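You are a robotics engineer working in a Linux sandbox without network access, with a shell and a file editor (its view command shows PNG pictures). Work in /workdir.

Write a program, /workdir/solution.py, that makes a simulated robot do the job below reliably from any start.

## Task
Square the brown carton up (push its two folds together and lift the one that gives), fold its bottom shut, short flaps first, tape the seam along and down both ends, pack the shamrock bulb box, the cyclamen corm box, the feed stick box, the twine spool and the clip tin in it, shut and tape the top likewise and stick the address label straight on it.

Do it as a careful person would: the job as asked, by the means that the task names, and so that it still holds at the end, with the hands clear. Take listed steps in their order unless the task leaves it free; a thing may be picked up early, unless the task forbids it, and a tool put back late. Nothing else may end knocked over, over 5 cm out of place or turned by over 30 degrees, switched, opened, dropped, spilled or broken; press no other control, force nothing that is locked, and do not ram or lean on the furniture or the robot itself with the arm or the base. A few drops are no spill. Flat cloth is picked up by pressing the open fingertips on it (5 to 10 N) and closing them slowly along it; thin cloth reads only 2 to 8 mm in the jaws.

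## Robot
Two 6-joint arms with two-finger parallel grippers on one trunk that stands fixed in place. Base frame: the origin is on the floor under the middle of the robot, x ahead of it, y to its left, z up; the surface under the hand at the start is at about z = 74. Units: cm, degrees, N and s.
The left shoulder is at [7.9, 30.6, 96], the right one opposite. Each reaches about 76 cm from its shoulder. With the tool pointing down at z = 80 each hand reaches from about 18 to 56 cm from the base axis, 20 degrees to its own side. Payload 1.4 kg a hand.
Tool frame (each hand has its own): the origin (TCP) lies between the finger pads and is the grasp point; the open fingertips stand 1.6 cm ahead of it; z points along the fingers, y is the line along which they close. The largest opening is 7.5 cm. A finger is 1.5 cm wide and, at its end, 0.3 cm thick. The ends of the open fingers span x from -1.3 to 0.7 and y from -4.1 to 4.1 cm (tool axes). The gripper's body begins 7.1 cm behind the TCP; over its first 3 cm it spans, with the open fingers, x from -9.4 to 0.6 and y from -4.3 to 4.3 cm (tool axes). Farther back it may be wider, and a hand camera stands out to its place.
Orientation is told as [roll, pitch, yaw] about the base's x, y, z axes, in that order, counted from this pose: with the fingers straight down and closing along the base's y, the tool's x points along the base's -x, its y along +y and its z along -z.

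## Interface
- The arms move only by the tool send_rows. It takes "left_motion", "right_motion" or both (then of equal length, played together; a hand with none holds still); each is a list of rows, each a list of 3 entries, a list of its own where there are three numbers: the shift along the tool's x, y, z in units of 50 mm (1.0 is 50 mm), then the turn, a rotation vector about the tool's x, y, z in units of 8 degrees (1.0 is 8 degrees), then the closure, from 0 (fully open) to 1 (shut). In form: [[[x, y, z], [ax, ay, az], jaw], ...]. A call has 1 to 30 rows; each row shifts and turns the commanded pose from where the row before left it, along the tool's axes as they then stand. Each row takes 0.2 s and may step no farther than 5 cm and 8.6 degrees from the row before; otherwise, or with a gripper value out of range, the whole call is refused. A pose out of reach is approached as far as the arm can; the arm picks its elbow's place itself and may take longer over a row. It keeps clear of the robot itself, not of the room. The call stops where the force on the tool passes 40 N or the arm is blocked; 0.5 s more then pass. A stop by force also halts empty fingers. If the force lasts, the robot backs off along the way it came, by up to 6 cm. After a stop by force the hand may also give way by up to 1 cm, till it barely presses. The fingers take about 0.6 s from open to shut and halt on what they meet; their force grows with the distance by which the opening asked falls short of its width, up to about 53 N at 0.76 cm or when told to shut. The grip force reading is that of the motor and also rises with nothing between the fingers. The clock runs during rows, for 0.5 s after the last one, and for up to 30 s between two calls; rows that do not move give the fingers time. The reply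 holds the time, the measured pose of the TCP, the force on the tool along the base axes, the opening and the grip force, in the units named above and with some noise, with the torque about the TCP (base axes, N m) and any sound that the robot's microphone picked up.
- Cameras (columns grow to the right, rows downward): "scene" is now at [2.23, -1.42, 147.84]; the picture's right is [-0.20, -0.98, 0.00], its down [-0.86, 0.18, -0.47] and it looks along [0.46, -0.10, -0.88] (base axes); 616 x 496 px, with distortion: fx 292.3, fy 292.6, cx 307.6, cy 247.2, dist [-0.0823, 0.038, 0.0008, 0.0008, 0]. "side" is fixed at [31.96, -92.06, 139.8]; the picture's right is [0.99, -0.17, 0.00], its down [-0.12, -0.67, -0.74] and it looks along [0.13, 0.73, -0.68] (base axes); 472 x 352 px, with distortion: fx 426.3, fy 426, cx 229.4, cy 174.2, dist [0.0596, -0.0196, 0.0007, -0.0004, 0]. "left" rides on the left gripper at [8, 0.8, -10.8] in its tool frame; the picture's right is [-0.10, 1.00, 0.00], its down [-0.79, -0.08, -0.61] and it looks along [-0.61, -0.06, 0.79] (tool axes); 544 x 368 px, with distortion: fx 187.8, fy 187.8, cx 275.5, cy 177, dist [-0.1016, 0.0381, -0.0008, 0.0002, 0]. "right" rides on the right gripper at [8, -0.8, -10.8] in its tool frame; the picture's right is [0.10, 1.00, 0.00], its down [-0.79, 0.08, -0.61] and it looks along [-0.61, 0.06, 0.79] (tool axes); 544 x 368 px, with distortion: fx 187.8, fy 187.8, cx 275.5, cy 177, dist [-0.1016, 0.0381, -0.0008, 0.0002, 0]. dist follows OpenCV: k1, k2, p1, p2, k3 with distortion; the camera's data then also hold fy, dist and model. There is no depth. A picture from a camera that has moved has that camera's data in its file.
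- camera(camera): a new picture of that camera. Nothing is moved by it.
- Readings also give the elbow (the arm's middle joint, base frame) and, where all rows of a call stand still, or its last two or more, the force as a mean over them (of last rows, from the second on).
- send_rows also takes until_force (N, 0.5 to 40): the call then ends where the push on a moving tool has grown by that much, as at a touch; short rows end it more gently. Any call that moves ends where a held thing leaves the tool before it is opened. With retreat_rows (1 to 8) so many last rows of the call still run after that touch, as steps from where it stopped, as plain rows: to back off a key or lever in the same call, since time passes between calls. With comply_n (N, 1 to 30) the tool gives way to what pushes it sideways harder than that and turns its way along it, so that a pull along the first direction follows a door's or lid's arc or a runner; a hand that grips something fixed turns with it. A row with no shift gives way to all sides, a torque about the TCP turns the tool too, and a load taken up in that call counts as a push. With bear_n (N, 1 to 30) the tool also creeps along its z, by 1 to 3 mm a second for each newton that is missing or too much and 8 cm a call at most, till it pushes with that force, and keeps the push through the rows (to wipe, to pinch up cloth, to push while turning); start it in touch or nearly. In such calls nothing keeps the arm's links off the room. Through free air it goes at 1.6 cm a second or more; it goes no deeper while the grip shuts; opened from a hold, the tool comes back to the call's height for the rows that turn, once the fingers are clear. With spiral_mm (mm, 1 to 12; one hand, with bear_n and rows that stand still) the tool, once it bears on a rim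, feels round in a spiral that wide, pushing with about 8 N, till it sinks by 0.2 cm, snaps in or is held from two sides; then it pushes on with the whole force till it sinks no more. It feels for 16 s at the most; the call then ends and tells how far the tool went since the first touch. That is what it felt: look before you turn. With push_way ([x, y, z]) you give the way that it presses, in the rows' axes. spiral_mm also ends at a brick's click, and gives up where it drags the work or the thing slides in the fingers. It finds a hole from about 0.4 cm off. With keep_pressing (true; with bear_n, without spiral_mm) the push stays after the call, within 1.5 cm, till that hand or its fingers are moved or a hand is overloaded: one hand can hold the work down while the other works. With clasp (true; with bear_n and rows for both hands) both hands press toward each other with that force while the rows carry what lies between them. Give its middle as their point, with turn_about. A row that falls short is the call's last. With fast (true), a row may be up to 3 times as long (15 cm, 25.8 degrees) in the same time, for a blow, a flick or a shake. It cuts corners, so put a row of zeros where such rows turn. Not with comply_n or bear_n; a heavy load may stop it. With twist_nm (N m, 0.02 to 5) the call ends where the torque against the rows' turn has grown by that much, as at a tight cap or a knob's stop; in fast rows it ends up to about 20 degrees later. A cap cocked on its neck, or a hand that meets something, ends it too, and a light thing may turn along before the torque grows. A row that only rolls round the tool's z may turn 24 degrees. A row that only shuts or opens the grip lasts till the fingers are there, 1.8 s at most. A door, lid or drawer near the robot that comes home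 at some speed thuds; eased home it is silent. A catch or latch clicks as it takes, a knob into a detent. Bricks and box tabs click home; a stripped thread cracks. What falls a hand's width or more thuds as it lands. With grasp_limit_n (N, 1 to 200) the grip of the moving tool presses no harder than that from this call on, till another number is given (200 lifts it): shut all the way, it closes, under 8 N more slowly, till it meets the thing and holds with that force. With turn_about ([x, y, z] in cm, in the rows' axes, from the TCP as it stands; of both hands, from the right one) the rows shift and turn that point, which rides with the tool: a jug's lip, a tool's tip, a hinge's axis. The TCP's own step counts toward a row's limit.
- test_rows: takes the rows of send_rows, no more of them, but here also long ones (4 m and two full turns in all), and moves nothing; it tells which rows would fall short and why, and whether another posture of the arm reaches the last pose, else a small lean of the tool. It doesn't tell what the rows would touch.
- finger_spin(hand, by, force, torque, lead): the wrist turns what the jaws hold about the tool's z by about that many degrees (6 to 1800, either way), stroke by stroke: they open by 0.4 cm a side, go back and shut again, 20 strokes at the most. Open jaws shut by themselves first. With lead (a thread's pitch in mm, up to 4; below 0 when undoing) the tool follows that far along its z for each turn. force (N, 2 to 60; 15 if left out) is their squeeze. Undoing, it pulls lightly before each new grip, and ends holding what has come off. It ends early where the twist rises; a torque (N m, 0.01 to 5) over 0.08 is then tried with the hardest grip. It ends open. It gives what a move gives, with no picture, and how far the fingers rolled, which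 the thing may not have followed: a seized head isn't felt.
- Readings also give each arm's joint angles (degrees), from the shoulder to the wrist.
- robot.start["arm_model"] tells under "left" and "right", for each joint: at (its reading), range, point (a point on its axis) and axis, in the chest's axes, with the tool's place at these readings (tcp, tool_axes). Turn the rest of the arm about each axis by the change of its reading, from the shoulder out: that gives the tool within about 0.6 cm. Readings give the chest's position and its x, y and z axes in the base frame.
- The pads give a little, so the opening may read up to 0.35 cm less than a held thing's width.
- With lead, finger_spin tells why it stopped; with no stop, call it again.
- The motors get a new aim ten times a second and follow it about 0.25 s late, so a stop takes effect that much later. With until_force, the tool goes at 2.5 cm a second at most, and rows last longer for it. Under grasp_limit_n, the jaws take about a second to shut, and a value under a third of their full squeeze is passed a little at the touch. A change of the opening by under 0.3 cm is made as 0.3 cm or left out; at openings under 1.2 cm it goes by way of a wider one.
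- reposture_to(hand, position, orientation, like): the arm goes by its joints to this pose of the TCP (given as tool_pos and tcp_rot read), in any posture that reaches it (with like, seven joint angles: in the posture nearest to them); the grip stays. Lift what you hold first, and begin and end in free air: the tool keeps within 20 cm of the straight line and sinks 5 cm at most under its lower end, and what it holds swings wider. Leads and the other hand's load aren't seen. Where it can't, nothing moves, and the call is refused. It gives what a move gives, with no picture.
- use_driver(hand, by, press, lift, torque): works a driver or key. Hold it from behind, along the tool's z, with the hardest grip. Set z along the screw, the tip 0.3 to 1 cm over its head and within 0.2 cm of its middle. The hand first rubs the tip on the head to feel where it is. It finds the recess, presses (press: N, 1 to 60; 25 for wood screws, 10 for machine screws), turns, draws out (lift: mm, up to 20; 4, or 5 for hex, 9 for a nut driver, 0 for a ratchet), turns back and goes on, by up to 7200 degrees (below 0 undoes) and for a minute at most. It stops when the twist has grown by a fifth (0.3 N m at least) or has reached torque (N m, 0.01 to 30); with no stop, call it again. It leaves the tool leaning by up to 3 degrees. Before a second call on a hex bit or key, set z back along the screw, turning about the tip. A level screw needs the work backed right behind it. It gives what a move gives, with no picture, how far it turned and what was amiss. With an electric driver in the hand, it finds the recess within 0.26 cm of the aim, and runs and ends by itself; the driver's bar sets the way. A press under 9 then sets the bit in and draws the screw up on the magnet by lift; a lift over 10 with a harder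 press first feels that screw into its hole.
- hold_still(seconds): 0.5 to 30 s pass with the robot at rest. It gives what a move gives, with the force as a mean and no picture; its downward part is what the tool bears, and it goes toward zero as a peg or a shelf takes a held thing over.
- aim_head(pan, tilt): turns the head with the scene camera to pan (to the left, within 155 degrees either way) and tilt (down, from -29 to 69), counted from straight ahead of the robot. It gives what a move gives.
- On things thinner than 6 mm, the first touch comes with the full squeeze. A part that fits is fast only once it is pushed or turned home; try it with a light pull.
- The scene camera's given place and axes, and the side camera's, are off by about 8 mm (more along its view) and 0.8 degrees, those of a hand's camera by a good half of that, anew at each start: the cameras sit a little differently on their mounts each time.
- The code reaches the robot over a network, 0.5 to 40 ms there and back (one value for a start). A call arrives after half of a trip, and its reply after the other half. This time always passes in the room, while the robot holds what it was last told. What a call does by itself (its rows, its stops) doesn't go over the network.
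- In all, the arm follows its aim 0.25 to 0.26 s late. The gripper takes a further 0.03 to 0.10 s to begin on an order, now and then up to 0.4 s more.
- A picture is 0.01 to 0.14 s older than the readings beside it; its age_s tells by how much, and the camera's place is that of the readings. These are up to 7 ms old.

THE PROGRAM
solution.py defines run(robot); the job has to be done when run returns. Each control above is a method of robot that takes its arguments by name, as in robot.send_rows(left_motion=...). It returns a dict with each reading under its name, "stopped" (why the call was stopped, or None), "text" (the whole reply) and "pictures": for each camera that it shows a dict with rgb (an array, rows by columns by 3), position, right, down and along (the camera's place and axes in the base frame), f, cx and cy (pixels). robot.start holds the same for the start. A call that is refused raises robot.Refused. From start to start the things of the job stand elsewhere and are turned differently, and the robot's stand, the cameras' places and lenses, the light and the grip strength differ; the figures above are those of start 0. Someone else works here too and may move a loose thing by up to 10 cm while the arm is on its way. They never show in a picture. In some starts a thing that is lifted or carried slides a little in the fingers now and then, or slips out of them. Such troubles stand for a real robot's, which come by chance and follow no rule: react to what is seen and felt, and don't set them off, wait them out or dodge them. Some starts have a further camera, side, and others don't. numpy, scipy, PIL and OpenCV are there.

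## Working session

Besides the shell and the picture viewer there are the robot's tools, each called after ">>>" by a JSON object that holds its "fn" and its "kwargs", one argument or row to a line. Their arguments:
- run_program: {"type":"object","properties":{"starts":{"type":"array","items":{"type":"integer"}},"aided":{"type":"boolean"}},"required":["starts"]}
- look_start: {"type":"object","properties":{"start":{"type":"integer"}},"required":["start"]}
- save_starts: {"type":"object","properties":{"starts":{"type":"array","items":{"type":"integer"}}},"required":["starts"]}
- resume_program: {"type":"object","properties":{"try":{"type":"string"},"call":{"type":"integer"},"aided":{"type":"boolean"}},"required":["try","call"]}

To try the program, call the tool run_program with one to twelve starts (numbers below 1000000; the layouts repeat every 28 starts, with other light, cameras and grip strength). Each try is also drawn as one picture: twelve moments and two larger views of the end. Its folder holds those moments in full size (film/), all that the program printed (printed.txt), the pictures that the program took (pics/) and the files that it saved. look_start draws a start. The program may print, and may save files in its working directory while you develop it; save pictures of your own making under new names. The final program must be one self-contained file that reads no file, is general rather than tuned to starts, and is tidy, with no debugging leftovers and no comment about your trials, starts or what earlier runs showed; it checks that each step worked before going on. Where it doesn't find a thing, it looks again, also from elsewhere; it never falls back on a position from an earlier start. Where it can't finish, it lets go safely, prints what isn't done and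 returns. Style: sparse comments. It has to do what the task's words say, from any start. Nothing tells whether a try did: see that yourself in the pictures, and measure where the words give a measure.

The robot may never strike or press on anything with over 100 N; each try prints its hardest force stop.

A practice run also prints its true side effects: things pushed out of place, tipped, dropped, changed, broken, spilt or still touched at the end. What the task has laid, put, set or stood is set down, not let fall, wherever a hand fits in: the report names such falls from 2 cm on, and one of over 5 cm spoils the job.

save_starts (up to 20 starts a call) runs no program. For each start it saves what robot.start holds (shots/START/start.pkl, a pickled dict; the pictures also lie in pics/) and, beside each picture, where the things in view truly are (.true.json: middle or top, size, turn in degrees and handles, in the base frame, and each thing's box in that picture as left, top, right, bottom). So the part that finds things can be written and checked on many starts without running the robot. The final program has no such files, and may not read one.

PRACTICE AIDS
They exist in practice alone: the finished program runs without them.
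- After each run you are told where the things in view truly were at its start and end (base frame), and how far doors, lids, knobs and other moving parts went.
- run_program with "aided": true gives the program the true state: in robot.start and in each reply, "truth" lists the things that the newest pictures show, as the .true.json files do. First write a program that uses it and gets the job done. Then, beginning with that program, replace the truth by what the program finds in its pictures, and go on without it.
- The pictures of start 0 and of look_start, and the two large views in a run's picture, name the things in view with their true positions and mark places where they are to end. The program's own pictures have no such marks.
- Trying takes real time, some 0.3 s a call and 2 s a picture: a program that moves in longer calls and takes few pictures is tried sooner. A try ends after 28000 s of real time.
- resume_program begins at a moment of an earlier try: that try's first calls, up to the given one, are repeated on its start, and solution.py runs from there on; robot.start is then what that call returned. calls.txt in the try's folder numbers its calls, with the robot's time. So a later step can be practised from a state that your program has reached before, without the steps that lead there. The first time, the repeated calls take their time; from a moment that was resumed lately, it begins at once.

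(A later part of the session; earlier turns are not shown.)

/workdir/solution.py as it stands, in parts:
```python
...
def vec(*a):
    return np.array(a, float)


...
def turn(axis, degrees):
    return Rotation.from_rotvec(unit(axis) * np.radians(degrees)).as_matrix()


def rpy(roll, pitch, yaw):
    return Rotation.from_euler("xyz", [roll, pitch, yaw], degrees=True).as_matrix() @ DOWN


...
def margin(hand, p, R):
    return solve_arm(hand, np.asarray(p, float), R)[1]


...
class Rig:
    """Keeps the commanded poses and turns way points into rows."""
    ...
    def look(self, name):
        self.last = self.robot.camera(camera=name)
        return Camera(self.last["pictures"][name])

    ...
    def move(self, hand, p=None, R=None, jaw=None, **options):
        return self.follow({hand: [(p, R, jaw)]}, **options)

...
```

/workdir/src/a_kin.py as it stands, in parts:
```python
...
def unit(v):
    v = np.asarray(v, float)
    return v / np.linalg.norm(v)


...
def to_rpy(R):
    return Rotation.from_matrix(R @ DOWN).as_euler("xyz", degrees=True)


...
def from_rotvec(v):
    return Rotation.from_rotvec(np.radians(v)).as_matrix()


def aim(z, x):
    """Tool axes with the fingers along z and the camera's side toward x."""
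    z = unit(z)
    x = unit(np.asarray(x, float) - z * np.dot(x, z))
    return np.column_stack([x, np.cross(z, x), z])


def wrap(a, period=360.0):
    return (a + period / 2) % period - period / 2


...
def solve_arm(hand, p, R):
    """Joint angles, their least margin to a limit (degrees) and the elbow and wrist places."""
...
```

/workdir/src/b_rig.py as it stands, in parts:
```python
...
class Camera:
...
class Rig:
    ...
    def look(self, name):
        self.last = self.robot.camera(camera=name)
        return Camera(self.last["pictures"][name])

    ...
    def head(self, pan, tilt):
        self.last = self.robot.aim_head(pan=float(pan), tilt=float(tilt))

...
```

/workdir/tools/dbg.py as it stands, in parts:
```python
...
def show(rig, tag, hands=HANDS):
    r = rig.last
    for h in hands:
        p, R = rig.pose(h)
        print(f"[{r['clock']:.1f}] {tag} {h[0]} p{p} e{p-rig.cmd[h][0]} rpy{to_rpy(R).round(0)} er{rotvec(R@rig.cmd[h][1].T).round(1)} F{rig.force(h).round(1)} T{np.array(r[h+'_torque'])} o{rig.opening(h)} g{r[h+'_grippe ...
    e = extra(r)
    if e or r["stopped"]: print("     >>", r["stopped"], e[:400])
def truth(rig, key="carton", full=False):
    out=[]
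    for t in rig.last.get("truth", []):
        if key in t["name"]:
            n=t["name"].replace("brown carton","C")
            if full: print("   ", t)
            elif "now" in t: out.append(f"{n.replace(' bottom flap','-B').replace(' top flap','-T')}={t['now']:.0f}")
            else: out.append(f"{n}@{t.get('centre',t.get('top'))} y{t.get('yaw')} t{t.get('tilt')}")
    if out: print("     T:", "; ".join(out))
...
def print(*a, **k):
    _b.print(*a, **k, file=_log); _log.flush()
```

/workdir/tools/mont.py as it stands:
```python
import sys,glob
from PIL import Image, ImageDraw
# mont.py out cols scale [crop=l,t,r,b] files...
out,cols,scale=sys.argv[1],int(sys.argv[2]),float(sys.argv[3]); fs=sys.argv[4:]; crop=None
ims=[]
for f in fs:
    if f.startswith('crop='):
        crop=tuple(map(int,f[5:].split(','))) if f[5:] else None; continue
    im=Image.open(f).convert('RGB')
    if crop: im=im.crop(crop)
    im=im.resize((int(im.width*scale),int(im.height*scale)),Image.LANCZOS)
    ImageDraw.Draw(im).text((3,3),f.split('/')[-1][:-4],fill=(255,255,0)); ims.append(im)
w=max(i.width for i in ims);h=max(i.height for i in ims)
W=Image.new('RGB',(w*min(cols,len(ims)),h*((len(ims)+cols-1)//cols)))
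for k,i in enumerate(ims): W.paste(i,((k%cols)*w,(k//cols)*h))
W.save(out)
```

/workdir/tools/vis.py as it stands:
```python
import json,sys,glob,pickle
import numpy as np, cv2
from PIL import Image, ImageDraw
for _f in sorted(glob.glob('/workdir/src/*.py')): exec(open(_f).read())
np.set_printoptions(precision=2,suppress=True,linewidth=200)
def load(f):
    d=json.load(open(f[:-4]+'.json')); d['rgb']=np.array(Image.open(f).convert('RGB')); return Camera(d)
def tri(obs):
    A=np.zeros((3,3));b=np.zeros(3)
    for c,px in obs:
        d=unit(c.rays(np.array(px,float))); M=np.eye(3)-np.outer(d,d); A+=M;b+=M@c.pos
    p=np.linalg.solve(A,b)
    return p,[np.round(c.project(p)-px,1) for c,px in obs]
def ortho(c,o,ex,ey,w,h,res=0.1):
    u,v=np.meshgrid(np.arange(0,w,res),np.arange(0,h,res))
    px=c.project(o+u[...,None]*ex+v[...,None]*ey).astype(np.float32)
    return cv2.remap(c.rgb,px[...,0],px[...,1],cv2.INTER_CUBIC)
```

View /workdir/v/a.png

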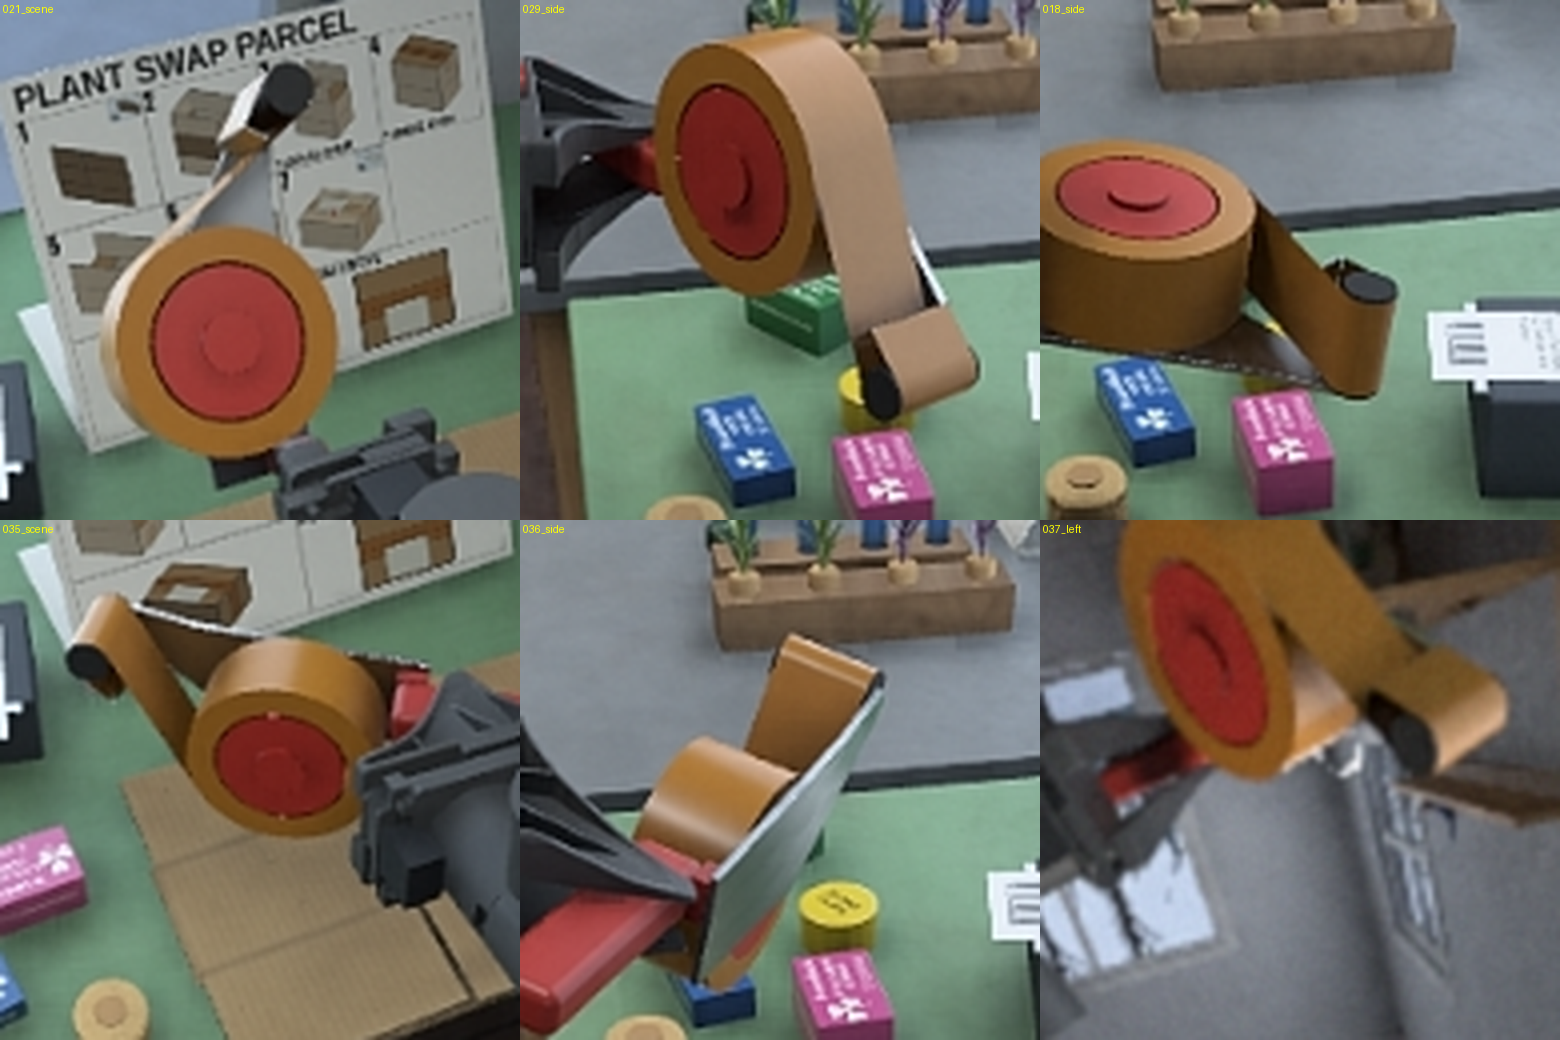

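```bash
cd /workdir; df -h . | tail -1; cat >> tools/dbg.py <<'E'
import pickle as _pk, traceback as _tb
class Proxy:
    """Records replies; on a resume, hands the recorded ones back first."""
    def __init__(self, robot, source=None, upto=0):
        self.robot, self.n, self.old, self.upto = robot, 0, [], upto
        self.out = open("rec.pkl", "wb")
        if source:
            with open(source + "/rec.pkl", "rb") as f:
                for _ in range(upto + 1): self.old.append(_pk.load(f))
            self.Refused = robot.Refused if robot else Exception
            self.start = self.unpack(self.old[0][2]); _pk.dump(self.old[0], self.out)
        else:
            self.Refused = robot.Refused
            self.start = robot.start; _pk.dump(("start", {}, self.pack(robot.start)), self.out)
        Proxy.me = self
    def pack(self, r):
        r = dict(r); r["pictures"] = {k: dict(v, rgb=cv2.imencode(".png", np.ascontiguousarray(v["rgb"]))[1]) for k, v in r.get("pictures", {}).items()}
        return r
    def unpack(self, r):
        r = dict(r); r["pictures"] = {k: dict(v, rgb=cv2.imdecode(v["rgb"], 1)) for k, v in r["pictures"].items()}
        return r
    def __getattr__(self, name):
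        def call(**k):
            if self.n < self.upto:
                self.n += 1
                rec = self.old[self.n]
                if rec[0] != name: raise RuntimeError(f"replay differs at {self.n}: {rec[0]} vs {name}")
                for key in k:
                    if key.endswith("motion"):
                        a, b = ([r[0] + r[1] + [r[2]] for r in d.get(key, [])] for d in (k, rec[1]))
                        if np.shape(a) != np.shape(b) or np.abs(np.sum(a, 0) - np.sum(b, 0)).max() > 0.03: print("!! replay rows differ at", self.n)
                _pk.dump(rec, self.out)
                if self.n == self.upto: print("======== live from", self.n)
                return self.unpack(rec[2])
            if self.robot is None: raise SystemExit("end of record")
            r = getattr(self.robot, name)(**k)
            self.n += 1
            _pk.dump((name, k, self.pack(r)), self.out); self.out.flush()
            return r
        return call
E
sed -i 's/print(f"\[{r\[.clock.\]:.1f}\] {tag}/print(f"#{Proxy.me.n} {tag}/' tools/dbg.py
cat > tools/mk.sh <<'E'
#!/bin/bash
# usage: mk.sh experiment.py [run_dir call]  -> solution.py = src/* + dbg + experiment (+ replay)
cd /workdir
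cat src/*.py tools/dbg.py $1 > solution.py
SRC=None; N=0
if [ -n "$2" ]; then SRC="'$(ls -d /workdir/runs/$2*)'"; N=$3; fi
cat >> solution.py <<X

_run = run
def run(robot):
    try: _run(Proxy(robot, $SRC, $N))
    except Exception: print(_tb.format_exc())
X
python3 -m py_compile solution.py
E
cat > exp/e4.py <<'E'
def run(robot):
    rig=Rig(robot)
    h='right'
    def go(p,R,pic=False,jaw=None,h='right',**k):
        m=margin(h,p,R)
        rig.move(h,vec(*p),R,jaw,**k); show(rig,f'go m{m:.0f}',[h])
        if pic: rig.look(h); truth(rig,'gun',True)
    R=rpy(0,-45,-7)
    go((45,-55,90),R)
    go((47,-72,86),R,True)
    go((50,-72.6,77.0),R,True,step=1.5)
    go((50,-72.6,77.0),R,True,1)
    go((46,-68,86),R,step=1.5)
    go((35,-45,95),R)
    go((30,-25,92),turn(Z,55)@R,True)
    go((40,8,95),rpy(0,0,-50),True,1,h='left')
    go((45,-2,92),rpy(0,0,-50),True,1,h='left')
    rig.look('scene');rig.look('side')
E
tools/mk.sh exp/e4.py; grep -n Proxy.me solution.py
```

```text
/dev/vda        252G  1.5G   80G   2% /
215:        print(f"#{Proxy.me.n} {tag} {h[0]} p{p} e{p-rig.cmd[h][0]} rpy{to_rpy(R).round(0)} er{rotvec(R@rig.cmd[h][1].T).round(1)} F{rig.force(h).round(1)} T{np.array(r[h+'_torque'])} o{rig.opening(h)} g{r[h+'_gripper_force']}")
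245:        Proxy.me = self
```

>>> {"fn": "run_program", "kwargs": {
  "starts": [0],
  "aided": true
}}

```text
start 0: the program ran to its end; ended at 19 s after 17 calls; force stops 0; side effects: sp gun is still touched; picture: runs/007_start0/film.png
truly, at the start (base frame, cm): brown carton middle [42.2, -27.3, 74.2], turned -89.0 degrees; shamrock bulb box middle [46.5, 17.8, 76.0], turned -52.0 degrees; brown carton inside top [37.8, -27.4, 82.8], turned -89.0 degrees; cyclamen corm box middle [48.0, -6.2, 76.0], turned 93.0 degrees; feed stick box middle [40.2, 1.1, 75.2], turned 100.0 degrees; twine spool middle [35.6, -8.7, 75.9], turned -150.0 degrees; clip tin middle [49.7, 4.9, 75.5], turned -59.0 degrees; address label middle [63.3, -5.1, 81.5], turned -101.0 degrees; brown carton left bottom flap middle [33.2, -24.0, 74.9], turned to 0.0 degrees (shut 90.0, open 0.0); brown carton front bottom flap middle [32.8, -27.5, 74.2], turned to 0.0 degrees (shut 90.0, open 0.0); brown carton left wall middle [42.1, -23.8, 74.9], turned to 2.0 degrees (shut 90.0, open 0.0); brown carton back bottom flap middle [33.1, -44.5, 75.2], turned to 0.0 degrees (shut 90.0, open 0.0); brown carton left top flap middle [51.1, -23.7, 74.9], turned to 0.0 degrees (shut 90.0, open 0.0); spider plantlet middle [49.9, 53.3, 79.8], turned 90.0 degrees; brown carton front top flap middle [51.6, -27.2, 74.2], turned to 0.0 degrees (shut 90.0, open 0.0); brown carton back wall middle [42.5, -44.3, 75.2], turned to 178.0 degrees (shut 90.0, open 0.0)
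truly, at the end (base frame, cm): brown carton middle [42.2, -27.3, 74.2], turned -89.0 degrees; shamrock bulb box middle [46.5, 17.8, 76.0], turned -52.0 degrees; brown carton inside top [37.8, -27.4, 82.8], turned -89.0 degrees; cyclamen corm box middle [48.0, -6.2, 76.0], turned 93.0 degrees; feed stick box middle [40.2, 1.1, 75.2], turned 100.0 degrees; twine spool middle [35.6, -8.7, 75.9], turned -150.0 degrees; clip tin middle [49.7, 4.9, 75.5], turned -59.0 degrees; address label middle [63.3, -5.1, 81.5], turned -101.0 degrees; red tape gun middle [31.6, -20.5, 90.5], turned 43.0 degrees; brown carton left bottom flap middle [33.2, -24.0, 74.9], turned to 0.0 degrees (shut 90.0, open 0.0); brown carton front bottom flap middle [32.8, -27.5, 74.2], turned to 0.0 degrees (shut 90.0, open 0.0); brown carton left wall middle [42.1, -23.8, 74.9], turned to 2.0 degrees (shut 90.0, open 0.0); brown carton back bottom flap middle [33.1, -44.5, 75.2], turned to 0.0 degrees (shut 90.0, open 0.0); brown carton left top flap middle [51.1, -23.7, 74.9], turned to 0.0 degrees (shut 90.0, open 0.0); brown carton right bottom flap middle [33.6, -48.0, 74.5], turned to -0.0 degrees (shut 90.0, open 0.0); brown carton back wall middle [42.5, -44.3, 75.2], turned to 178.0 degrees (shut 90.0, open 0.0)
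truly, parts that move: brown carton left bottom flap turns from 90 (shut) to 0 (open) degrees: 0 at the start, 0 to 0 on the way, 0 at the end; brown carton front bottom flap turns from 90 (shut) to 0 (open) degrees: 0 at the start, 0 to 0 on the way, 0 at the end; brown carton left wall turns from 90 (shut) to 0 (open) degrees: 2 at the start, 2 to 2 on the way, 2 at the end; brown carton back bottom flap turns from 90 (shut) to 0 (open) degrees: 0 at the start, 0 to 0 on the way, 0 at the end; brown carton left top flap turns from 90 (shut) to 0 (open) degrees: 0 at the start, 0 to 0 on the way, 0 at the end; brown carton front top flap turns from 90 (shut) to 0 (open) degrees: 0 at the start, 0 to 0 on the way, 0 at the end; brown carton back wall turns from 90 (shut) to 0 (open) degrees: 178 at the start, 178 to 178 on the way, 178 at the end; brown carton right wall turns from 90 (shut) to 0 (open) degrees: 2 at the start, 2 to 2 on the way, 2 at the end
```

```bash
cd /workdir; cut -c1-220 runs/007_start0/log.txt; cd runs/007_start0/pics; ls *.png | tr '\n' ' '; python3 /workdir/tools/mont.py /workdir/v/a.png 2 1.4 $(ls *.png | tail -4)
```

```text
#1 go m67 r p[ 44.9  -54.62  90.14] e[-0.1   0.38  0.14] rpy[  0. -45.  -7.] er[0.2 0.3 0.1] F[-2.4  3.5  0.2] T[-0.03  0.01 -0.04] o7.5 g0.1
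#2 go m38 r p[ 47.21 -71.69  86.19] e[0.21 0.31 0.19] rpy[ -1. -45.  -7.] er[-0.4 -0.2 -0.2] F[-3.1  6.5  0.1] T[-0.04  0.   -0.08] o7.5 g0.0
    {'name': 'red tape gun', 'centre': [56.5, -71.0, 76.9], 'size': [30.7, 12.5, 5.8], 'yaw': -7.0, 'tilt': 0, 'foot_top_z': [74.0, 79.8], 'handles': [[47.0, -71.5, 76.9]]}
#4 go m32 r p[ 49.93 -72.7   77.28] e[-0.07 -0.1   0.28] rpy[ -0. -45.  -7.] er[-0.2 -0.3  0.2] F[-2.7  4.8  1.8] T[0.05 0.01 0.  ] o7.5 g0.0
    {'name': 'red tape gun', 'centre': [56.5, -71.0, 76.9], 'size': [30.7, 12.5, 5.8], 'yaw': -7.0, 'tilt': 0, 'foot_top_z': [74.0, 79.8], 'handles': [[47.0, -71.5, 76.9]]}
#6 go m32 r p[ 50.   -72.95  77.36] e[ 0.   -0.35  0.36] rpy[ -2. -45.  -6.] er[-1.1 -0.1  0.2] F[-1.6  1.7  0.7] T[-0.07  0.21 -0.03] o2.18 g53.4
    {'name': 'red tape gun', 'centre': [56.6, -71.1, 77.3], 'size': [30.7, 12.5, 5.8], 'yaw': -10.0, 'tilt': 6, 'foot_top_z': [73.5, 81.0], 'handles': [[47.1, -71.2, 77.0]]}
#8 go m55 r p[ 44.54 -66.92  82.96] e[-1.46  1.08 -3.04] rpy[  4. -40. -10.] er[ 3.4  4.6 -0.6] F[ 1.5 -2.4 -4.6] T[-0.01  0.24  0.03] o2.18 g53.1
#9 go m43 r p[ 33.19 -44.29  92.88] e[-1.81  0.71 -2.12] rpy[  2. -39.  -9.] er[ 2.3  5.6 -0.9] F[ 2.5 -2.3 -4.1] T[-0.08  0.25  0.  ] o2.18 g52.9
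#10 go m30 r p[ 28.73 -25.7   90.69] e[-1.27 -0.7  -1.31] rpy[  2. -40.  45.] er[-2.3  4.2 -1.7] F[-3.2 -0.6 -4.4] T[-0.31  0.15  0.05] o2.18 g52.5
    {'name': 'red tape gun', 'centre': [31.6, -20.5, 90.5], 'size': [30.7, 12.5, 5.8], 'yaw': 43.0, 'tilt': 9, 'foot_top_z': [85.4, 95.6], 'handles': [[26.0, -28.1, 91.2]]}
#12 go m4 l p[40.15  8.22 95.08] e[0.15 0.22 0.08] rpy[  0.  -0. -50.] er[-0.1 -0.3  0.3] F[ 1.3 -1.3  1.3] T[0.   0.   0.05] o0.0 g37.2
    {'name': 'red tape gun', 'centre': [31.6, -20.5, 90.5], 'size': [30.7, 12.5, 5.8], 'yaw': 43.0, 'tilt': 9, 'foot_top_z': [85.4, 95.6], 'handles': [[26.0, -28.1, 91.2]]}
#14 go m-49 l p[41.25  5.87 94.24] e[0. 0. 0.] rpy[  0.  -0. -50.] er[0. 0. 0.] F[-2.1  1.8 -1. ] T[-0.01 -0.01 -0.07] o0.0 g37.0
     >> None left hand out of reach, approached as far as the arm can: row 2 (row 2: joint 4 at its end (1 is at the shoulder); short by 3.1 cm and 0.0 degrees)
    {'name': 'red tape gun', 'centre': [31.6, -20.5, 90.5], 'size': [30.7, 12.5, 5.8], 'yaw': 43.0, 'tilt': 9, 'foot_top_z': [85.4, 95.6], 'handles': [[26.0, -28.1, 91.2]]}
000_left.png 000_right.png 000_scene.png 000_side.png 003_right.png 006_right.png 008_right.png 013_right.png 016_left.png 018_left.png 019_scene.png 020_side.png 
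```

View /workdir/v/a.png

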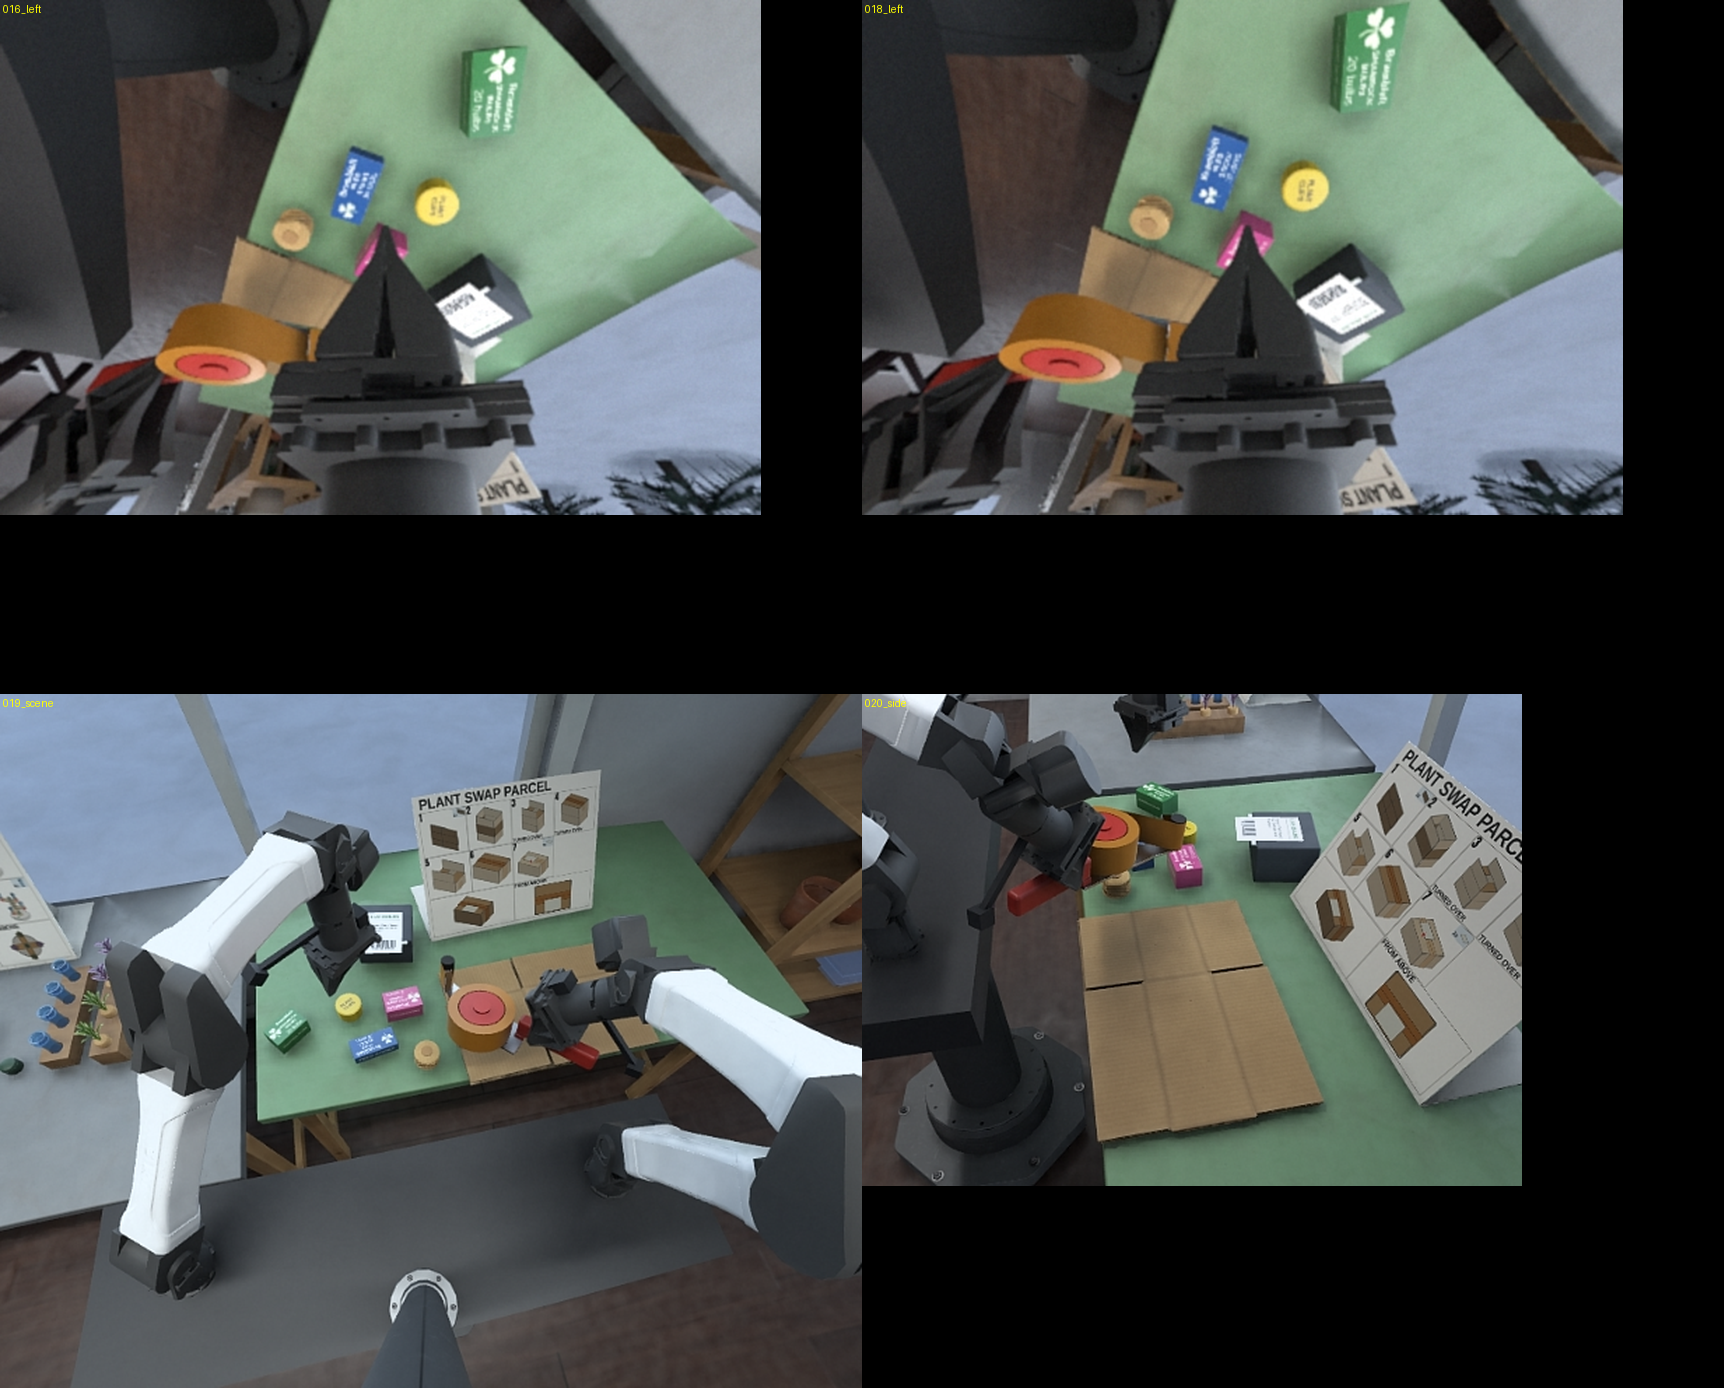

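```bash
cd /workdir; cat > /tmp/t.py <<'E'
exec(open('/workdir/tools/vis.py').read())
G=rpy(0,-45,0).T  # gun axes in tool
cam=vec(4,-3,148); rng=np.random.default_rng(0); best=[]
for i in range(30000):
    d=unit(vec(1,rng.uniform(-1,0),rng.uniform(-1,0))); ro=cam+d*20
    Rg=aim(-d,rng.normal(size=3)); R=Rg@G.T; p=ro-Rg@vec(21,-4,2.9)
    q,m,e,w=solve_arm('right',p,R)
    if m>15 and w[1]<-15: best.append((m,p,to_rpy(R),d,q,w))
best.sort(key=lambda b:-b[0])
for b in best[:3]: print(b)
E
python3 /tmp/t.py
```

```text
(np.float64(38.180827085544124), array([ 24.84, -22.16, 134.6 ]), array([-95.1 , -18.27, 133.98]), array([ 0.99, -0.01, -0.16]), array([ -5.06, -49.82,  98.72,  33.97,  47.21, -66.41]), array([  2.36, -29.68, 133.66]))
(np.float64(37.188538543444864), array([ 26.36, -21.37, 135.99]), array([-103.11,  -16.01,  136.2 ]), array([ 1.  , -0.  , -0.04]), array([  6.35, -50.81, 105.97,  19.37,  35.18, -64.52]), array([  4.23, -30.2 , 131.6 ]))
(np.float64(36.30647641098014), array([ 24.45, -23.07, 135.34]), array([-97.71, -16.93, 131.79]), array([ 0.99, -0.06, -0.12]), array([ -8.49, -51.69, 100.21,  30.52,  47.5 , -64.8 ]), array([  1.71, -29.36, 133.08]))
```

```bash
cd /workdir; python3 - <<'E'
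s=open('exp/e4.py').read()
s=s[:s.index("    go((30,-25,92)")]
s+='''    go((33,-35,115),rpy(0,-95,0))
    go((25.5,-22,136),rpy(-95,-18,134),step=2)
    rig.head(0,12); rig.look('scene'); truth(rig,'gun',True)
    for a in (-25,25):
        rig.move(h,R=turn(vec(0,1,.5),a)@rpy(-95,-18,134)); show(rig,'t',[h]); rig.look('scene')
'''
open('exp/e4.py','w').write(s)
E
tools/mk.sh exp/e4.py 007 9
```

```text
(no output)
```

>>> {"fn": "resume_program", "kwargs": {
  "try": "007_start0",
  "call": 9,
  "aided": true
}}

```text
start 0: the program ran to its end; ended at 23 s after 8 calls; force stops 0; side effects: sp gun is still touched; picture: runs/008_start0/film.png
truly, at the start (base frame, cm): brown carton middle [42.2, -27.3, 74.2], turned -89.0 degrees; shamrock bulb box middle [46.5, 17.8, 76.0], turned -52.0 degrees; brown carton inside top [37.8, -27.4, 82.8], turned -89.0 degrees; cyclamen corm box middle [48.0, -6.2, 76.0], turned 93.0 degrees; feed stick box middle [40.2, 1.1, 75.2], turned 100.0 degrees; twine spool middle [35.6, -8.7, 75.9], turned -150.0 degrees; clip tin middle [49.7, 4.9, 75.5], turned -59.0 degrees; address label middle [63.3, -5.1, 81.5], turned -101.0 degrees; brown carton left bottom flap middle [33.2, -24.0, 74.9], turned to 0.0 degrees (shut 90.0, open 0.0); brown carton front bottom flap middle [32.8, -27.5, 74.2], turned to 0.0 degrees (shut 90.0, open 0.0); brown carton left wall middle [42.1, -23.8, 74.9], turned to 2.0 degrees (shut 90.0, open 0.0); brown carton back bottom flap middle [33.1, -44.5, 75.2], turned to 0.0 degrees (shut 90.0, open 0.0); brown carton left top flap middle [51.1, -23.7, 74.9], turned to 0.0 degrees (shut 90.0, open 0.0); spider plantlet middle [49.9, 53.3, 79.8], turned 90.0 degrees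; brown carton front top flap middle [51.6, -27.2, 74.2], turned to 0.0 degrees (shut 90.0, open 0.0); brown carton back wall middle [42.5, -44.3, 75.2], turned to 178.0 degrees (shut 90.0, open 0.0)
truly, at the end (base frame, cm): brown carton middle [42.2, -27.3, 74.2], turned -89.0 degrees; shamrock bulb box middle [46.5, 17.8, 76.0], turned -52.0 degrees; brown carton inside top [37.8, -27.4, 82.8], turned -89.0 degrees; cyclamen corm box middle [48.0, -6.2, 76.0], turned 93.0 degrees; feed stick box middle [40.2, 1.1, 75.2], turned 100.0 degrees; twine spool middle [35.6, -8.7, 75.9], turned -150.0 degrees; clip tin middle [49.7, 4.9, 75.5], turned -59.0 degrees; address label middle [63.3, -5.1, 81.5], turned -101.0 degrees; red tape gun middle [25.0, -17.1, 136.0], turned 88.0 degrees; spider plantlet middle [49.9, 53.3, 79.8], turned 90.0 degrees; spider plantlet middle [56.9, 53.3, 79.8], turned 90.0 degrees; blue vial middle [51.5, 64.0, 78.1], turned 90.0 degrees; cuttings block middle [60.5, 53.5, 76.1], turned -90.0 degrees; purple cutting middle [64.0, 53.8, 79.8], turned 90.0 degrees; blue vial middle [57.5, 64.0, 78.1], turned 90.0 degrees; vial rack middle [60.5, 64.0, 75.6], turned -90.0 degrees
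truly, parts that move: brown carton left bottom flap turns from 90 (shut) to 0 (open) degrees: 0 at the start, 0 to 0 on the way, 0 at the end; brown carton front bottom flap turns from 90 (shut) to 0 (open) degrees: 0 at the start, 0 to 0 on the way, 0 at the end; brown carton left wall turns from 90 (shut) to 0 (open) degrees: 2 at the start, 2 to 2 on the way, 2 at the end; brown carton back bottom flap turns from 90 (shut) to 0 (open) degrees: 0 at the start, 0 to 0 on the way, 0 at the end; brown carton left top flap turns from 90 (shut) to 0 (open) degrees: 0 at the start, 0 to 0 on the way, 0 at the end; brown carton front top flap turns from 90 (shut) to 0 (open) degrees: 0 at the start, 0 to 0 on the way, 0 at the end; brown carton back wall turns from 90 (shut) to 0 (open) degrees: 178 at the start, 178 to 178 on the way, 178 at the end; brown carton right wall turns from 90 (shut) to 0 (open) degrees: 2 at the start, 2 to 2 on the way, 2 at the end
```

```bash
cd /workdir; tail -7 runs/008_start0/log.txt| cut -c1-220; cat runs/008_start0/calls.txt | tail -9 | tr '\n' ';'; cd runs/008_start0/pics; ls *.png | tr '\n' ' '; python3 /workdir/tools/mont.py /workdir/v/a.png 3 1.6 crop=230,100,616,450 $(ls *.png | tail -3)
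```

```text
======== live from 9
#9 go m43 r p[ 33.19 -44.29  92.88] e[-1.81  0.71 -2.12] rpy[  2. -39.  -9.] er[ 2.3  5.6 -0.9] F[ 2.5 -2.3 -4.1] T[-0.08  0.25  0.  ] o2.18 g52.9
#10 go m30 r p[ 32.9  -35.11 111.29] e[-0.1  -0.11 -3.71] rpy[ 50. -86. -50.] er[ 3.2  7.6 -0.5] F[ 2.2  1.5 -5.9] T[-0.09  0.28 -0.07] o2.18 g52.9
#11 go m42 r p[ 26.2  -21.95 133.71] e[ 0.7   0.05 -2.29] rpy[-91. -22. 132.] er[ 0.   5.5 -0.1] F[ 0.1 -1.2 -6.7] T[-0.29 -0.1   0.03] o2.18 g53.3
    {'name': 'red tape gun', 'centre': [25.6, -16.2, 132.8], 'size': [30.7, 12.5, 5.8], 'yaw': 84.0, 'tilt': 70, 'foot_top_z': [121.2, 144.4], 'handles': [[25.3, -25.6, 131.2]]}
#14 t r p[ 27.16 -20.93 132.15] e[ 1.66  1.07 -3.85] rpy[-103.   -4.  126.] er[-5.2  7.4  0.2] F[-0.7  0.3 -0.3] T[-0.42  0.13 -0.02] o2.18 g52.2
#16 t r p[ 26.29 -22.53 135.87] e[ 0.79 -0.53 -0.13] rpy[-78. -32. 135.] er[-1.  -1.7 -2.6] F[ 0.5  2.  -6.2] T[-0.4  -0.27  0.03] o2.18 g53.0
9 12.7 s send_rows;10 14.9 s send_rows;11 18.1 s send_rows;12 19.7 s aim_head;13 19.8 s camera;14 21.1 s send_rows;15 21.1 s camera;16 23.3 s send_rows;17 23.4 s camera;017_scene.png 019_scene.png 021_scene.png 
```

View /workdir/v/a.png

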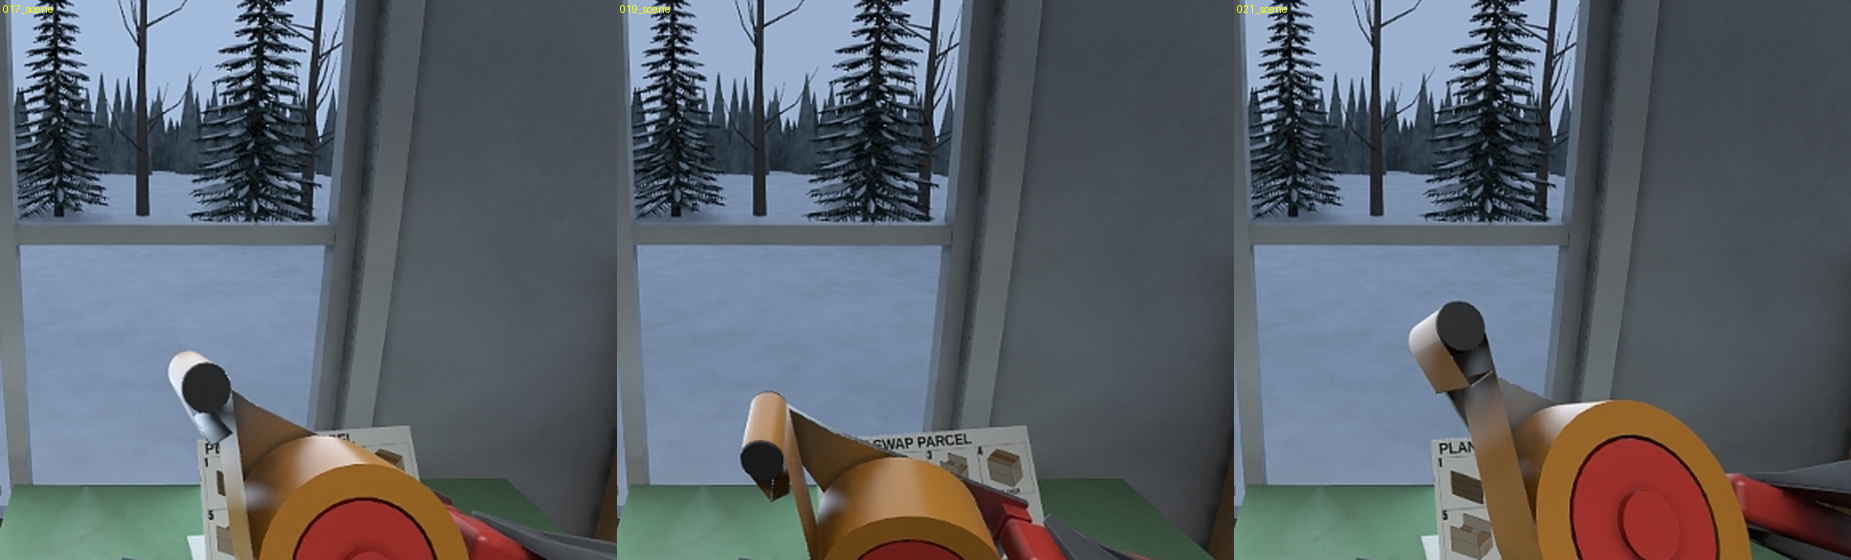

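```bash
cd /workdir/runs/008_start0/pics; python3 /workdir/tools/mont.py /workdir/v/a.png 3 5 crop=320,300,420,410 017_scene.png crop=290,330,390,440 019_scene.png crop=325,275,425,385 021_scene.png; cat > /tmp/t.py <<'E'
exec(open('/workdir/tools/vis.py').read())
c=load('/workdir/runs/008_start0/pics/017_scene.png')
# gun pose from truth: x axis yaw 84, handle relative known
ctr=vec(25.6,-16.2,132.8); hd=vec(25.3,-25.6,131.2)
Rt=rpy(-91,-22,132); G=rpy(0,-45,0).T; Rg=Rt@G; print(Rg.T, Rg@vec(-9.37,-1.65,0), hd-ctr)
E
python3 /tmp/t.py
```

```text
[[ 0.09  0.96  0.28]
 [-0.24  0.29 -0.93]
 [-0.97  0.02  0.25]] [-0.45 -9.44 -1.06] [-0.3 -9.4 -1.6]
```

View /workdir/v/a.png

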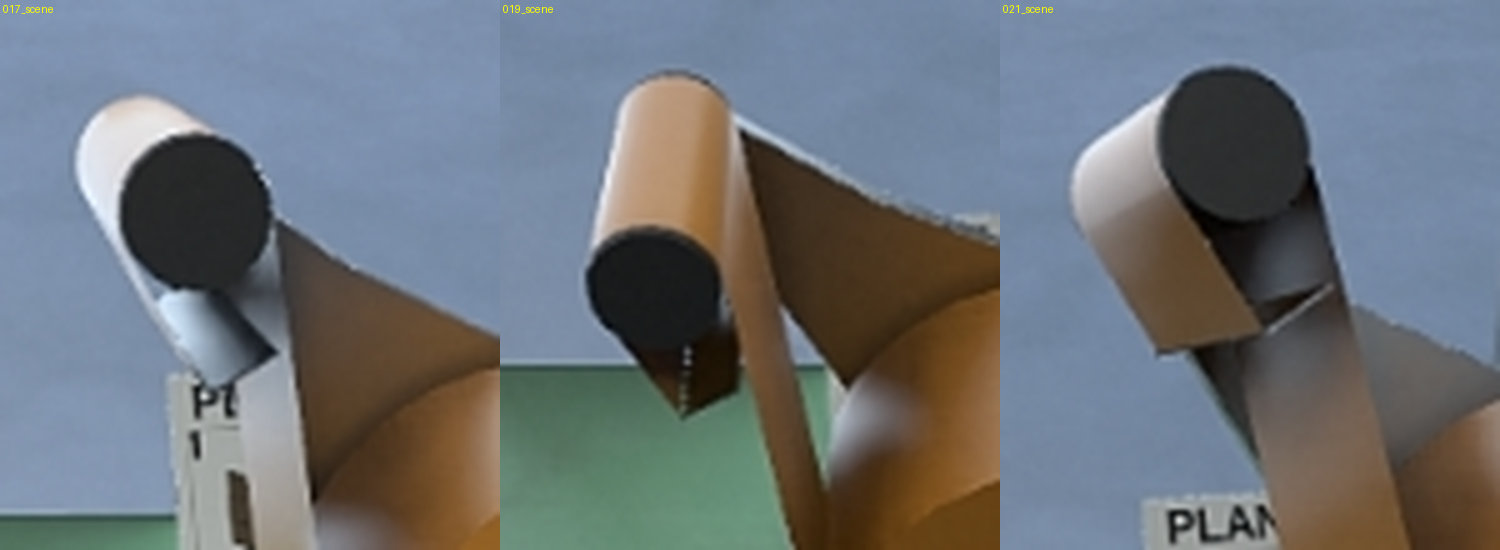

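```bash
cd /workdir; cat >> tools/vis.py <<'E'
def records(run):
    out=[]
    with open(glob.glob(f'/workdir/runs/{run}*')[0]+'/rec.pkl','rb') as f:
        while True:
            try: out.append(pickle.load(f))
            except EOFError: break
    return out
def cam_of(rec,name=None):
    P=rec[2]['pictures']; d=dict(P[name] if name else list(P.values())[0]); d['rgb']=cv2.imdecode(d['rgb'],1); return Camera(d)
def thing(rec,name):
    for t in rec[2].get('truth',[]):
        if t['name']==name: return t
def pose_of(rec,h): return np.array(rec[2][h+'_tool_pos']),rpy(*rec[2][h+'_tcp_rot'])
E
cat > /tmp/t.py <<'E'
exec(open('/workdir/tools/vis.py').read())
rs=records('008');ims=[]
for i in (13,17):
    t=thing(rs[i],'red tape gun');c=cam_of(rs[i]);p,R=pose_of(rs[i],'right');R0=R@rpy(0,-45,0).T
    ctr=np.array(t['centre'])
    def f(v):
        Rg=from_rotvec(v)@R0
        return np.r_[(ctr+Rg@vec(-9.37,-1.65,0)-t['handles'][0])*10,wrap(np.degrees(np.arctan2(Rg[1,0],Rg[0,0]))-t['yaw'])*2,2*(np.degrees(np.arccos(Rg[2,2]))-t['tilt']),v*.02]
    s=least_squares(f,np.zeros(3));Rg=from_rotvec(s.x)@R0;print(s.x,s.fun,Rg.T@(p-ctr))
    im=ortho(c,ctr+Rg@vec(-4,8,2.6),Rg[:,0],-Rg[:,1],22,16,0.025)
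    for x in range(-4,18,2): cv2.line(im,((x+4)*40,0),((x+4)*40,640),(255,255,0),1);cv2.putText(im,str(x),((x+4)*40+2,12),0,.4,(255,255,0))
    for y in range(-8,8,2): cv2.line(im,(0,(8-y)*40),(880,(8-y)*40),(255,255,0),1);cv2.putText(im,str(y),(2,(8-y)*40-2),0,.4,(255,255,0))
    ims.append(im)
Image.fromarray(np.hstack(ims)).save('v/a.png')
E
python3 /tmp/t.py
```

```text
Traceback (most recent call last):
  File "/tmp/t.py", line 4, in <module>
    t=thing(rs[i],'red tape gun');c=cam_of(rs[i]);p,R=pose_of(rs[i],'right');R0=R@rpy(0,-45,0).T
                                                      ~~~~~~~^^^^^^^^^^^^^^^
  File "<string>", line 30, in pose_of
KeyError: 'right_tool_pos'
```

View /workdir/v/a.png

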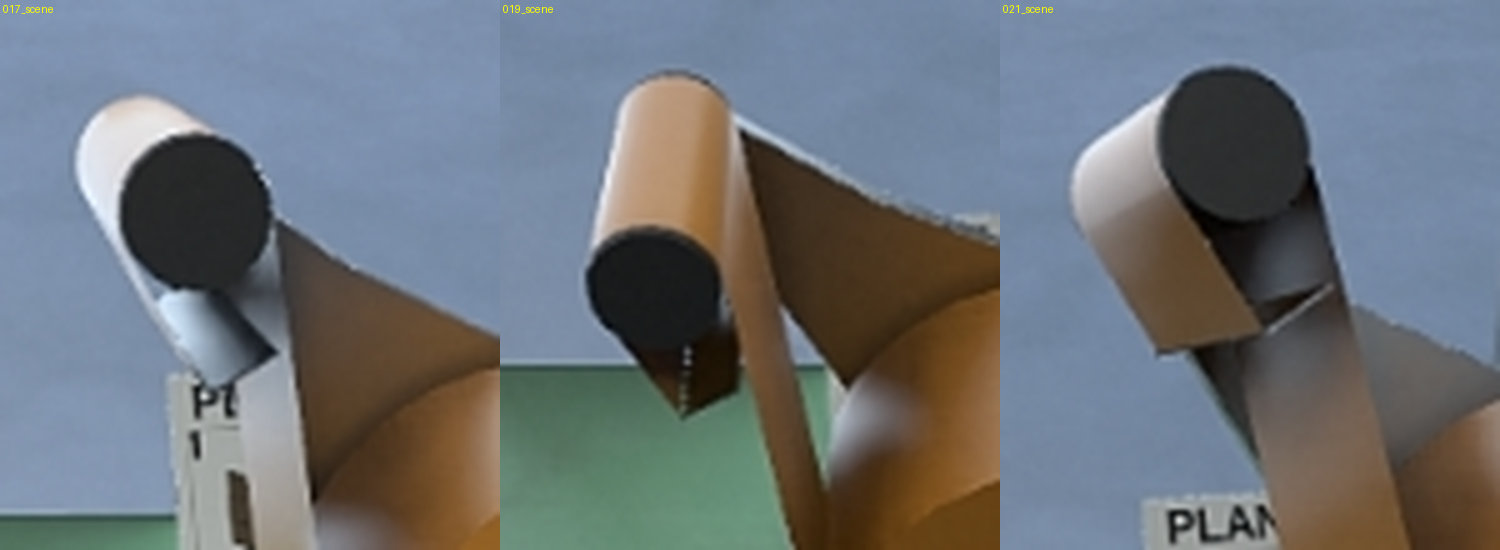

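```bash
cd /workdir; python3 - <<'E'
s=open('src/b_rig.py').read()
s=s.replace('''        self.last = self.robot.camera(camera=name)
        return Camera(self.last["pictures"][name])''','''        return Camera(self.robot.camera(camera=name)["pictures"][name])''')
open('src/b_rig.py','w').write(s)
s=open('tools/dbg.py').read()
s=s.replace('for t in rig.last.get("truth", []):','for t in Proxy.me.newest.get("truth", []):')
s=s.replace("        Proxy.me = self\n","        Proxy.me = self; self.newest = self.start\n")
s=s.replace("                return self.unpack(rec[2])","                self.newest = self.unpack(rec[2]); return self.newest")
s=s.replace("            return r\n        return call","            self.newest = r\n            return r\n        return call")
open('tools/dbg.py','w').write(s)
E
sed -i "s/p,R=pose_of(rs\[i\],'right')/p,R=pose_of(rs[i-1],'right')/" /tmp/t.py; python3 /tmp/t.py
```

```text
[3.81 5.31 0.83] [-0.5   0.27  0.03  0.42 -0.07  0.08  0.11  0.02] [-5.04 -2.95 -0.1 ]
[ 4.37  4.92 -0.15] [ 0.31 -0.21 -0.03 -0.24  0.04  0.09  0.1  -0.  ] [-5.13 -2.2  -0.24]
```

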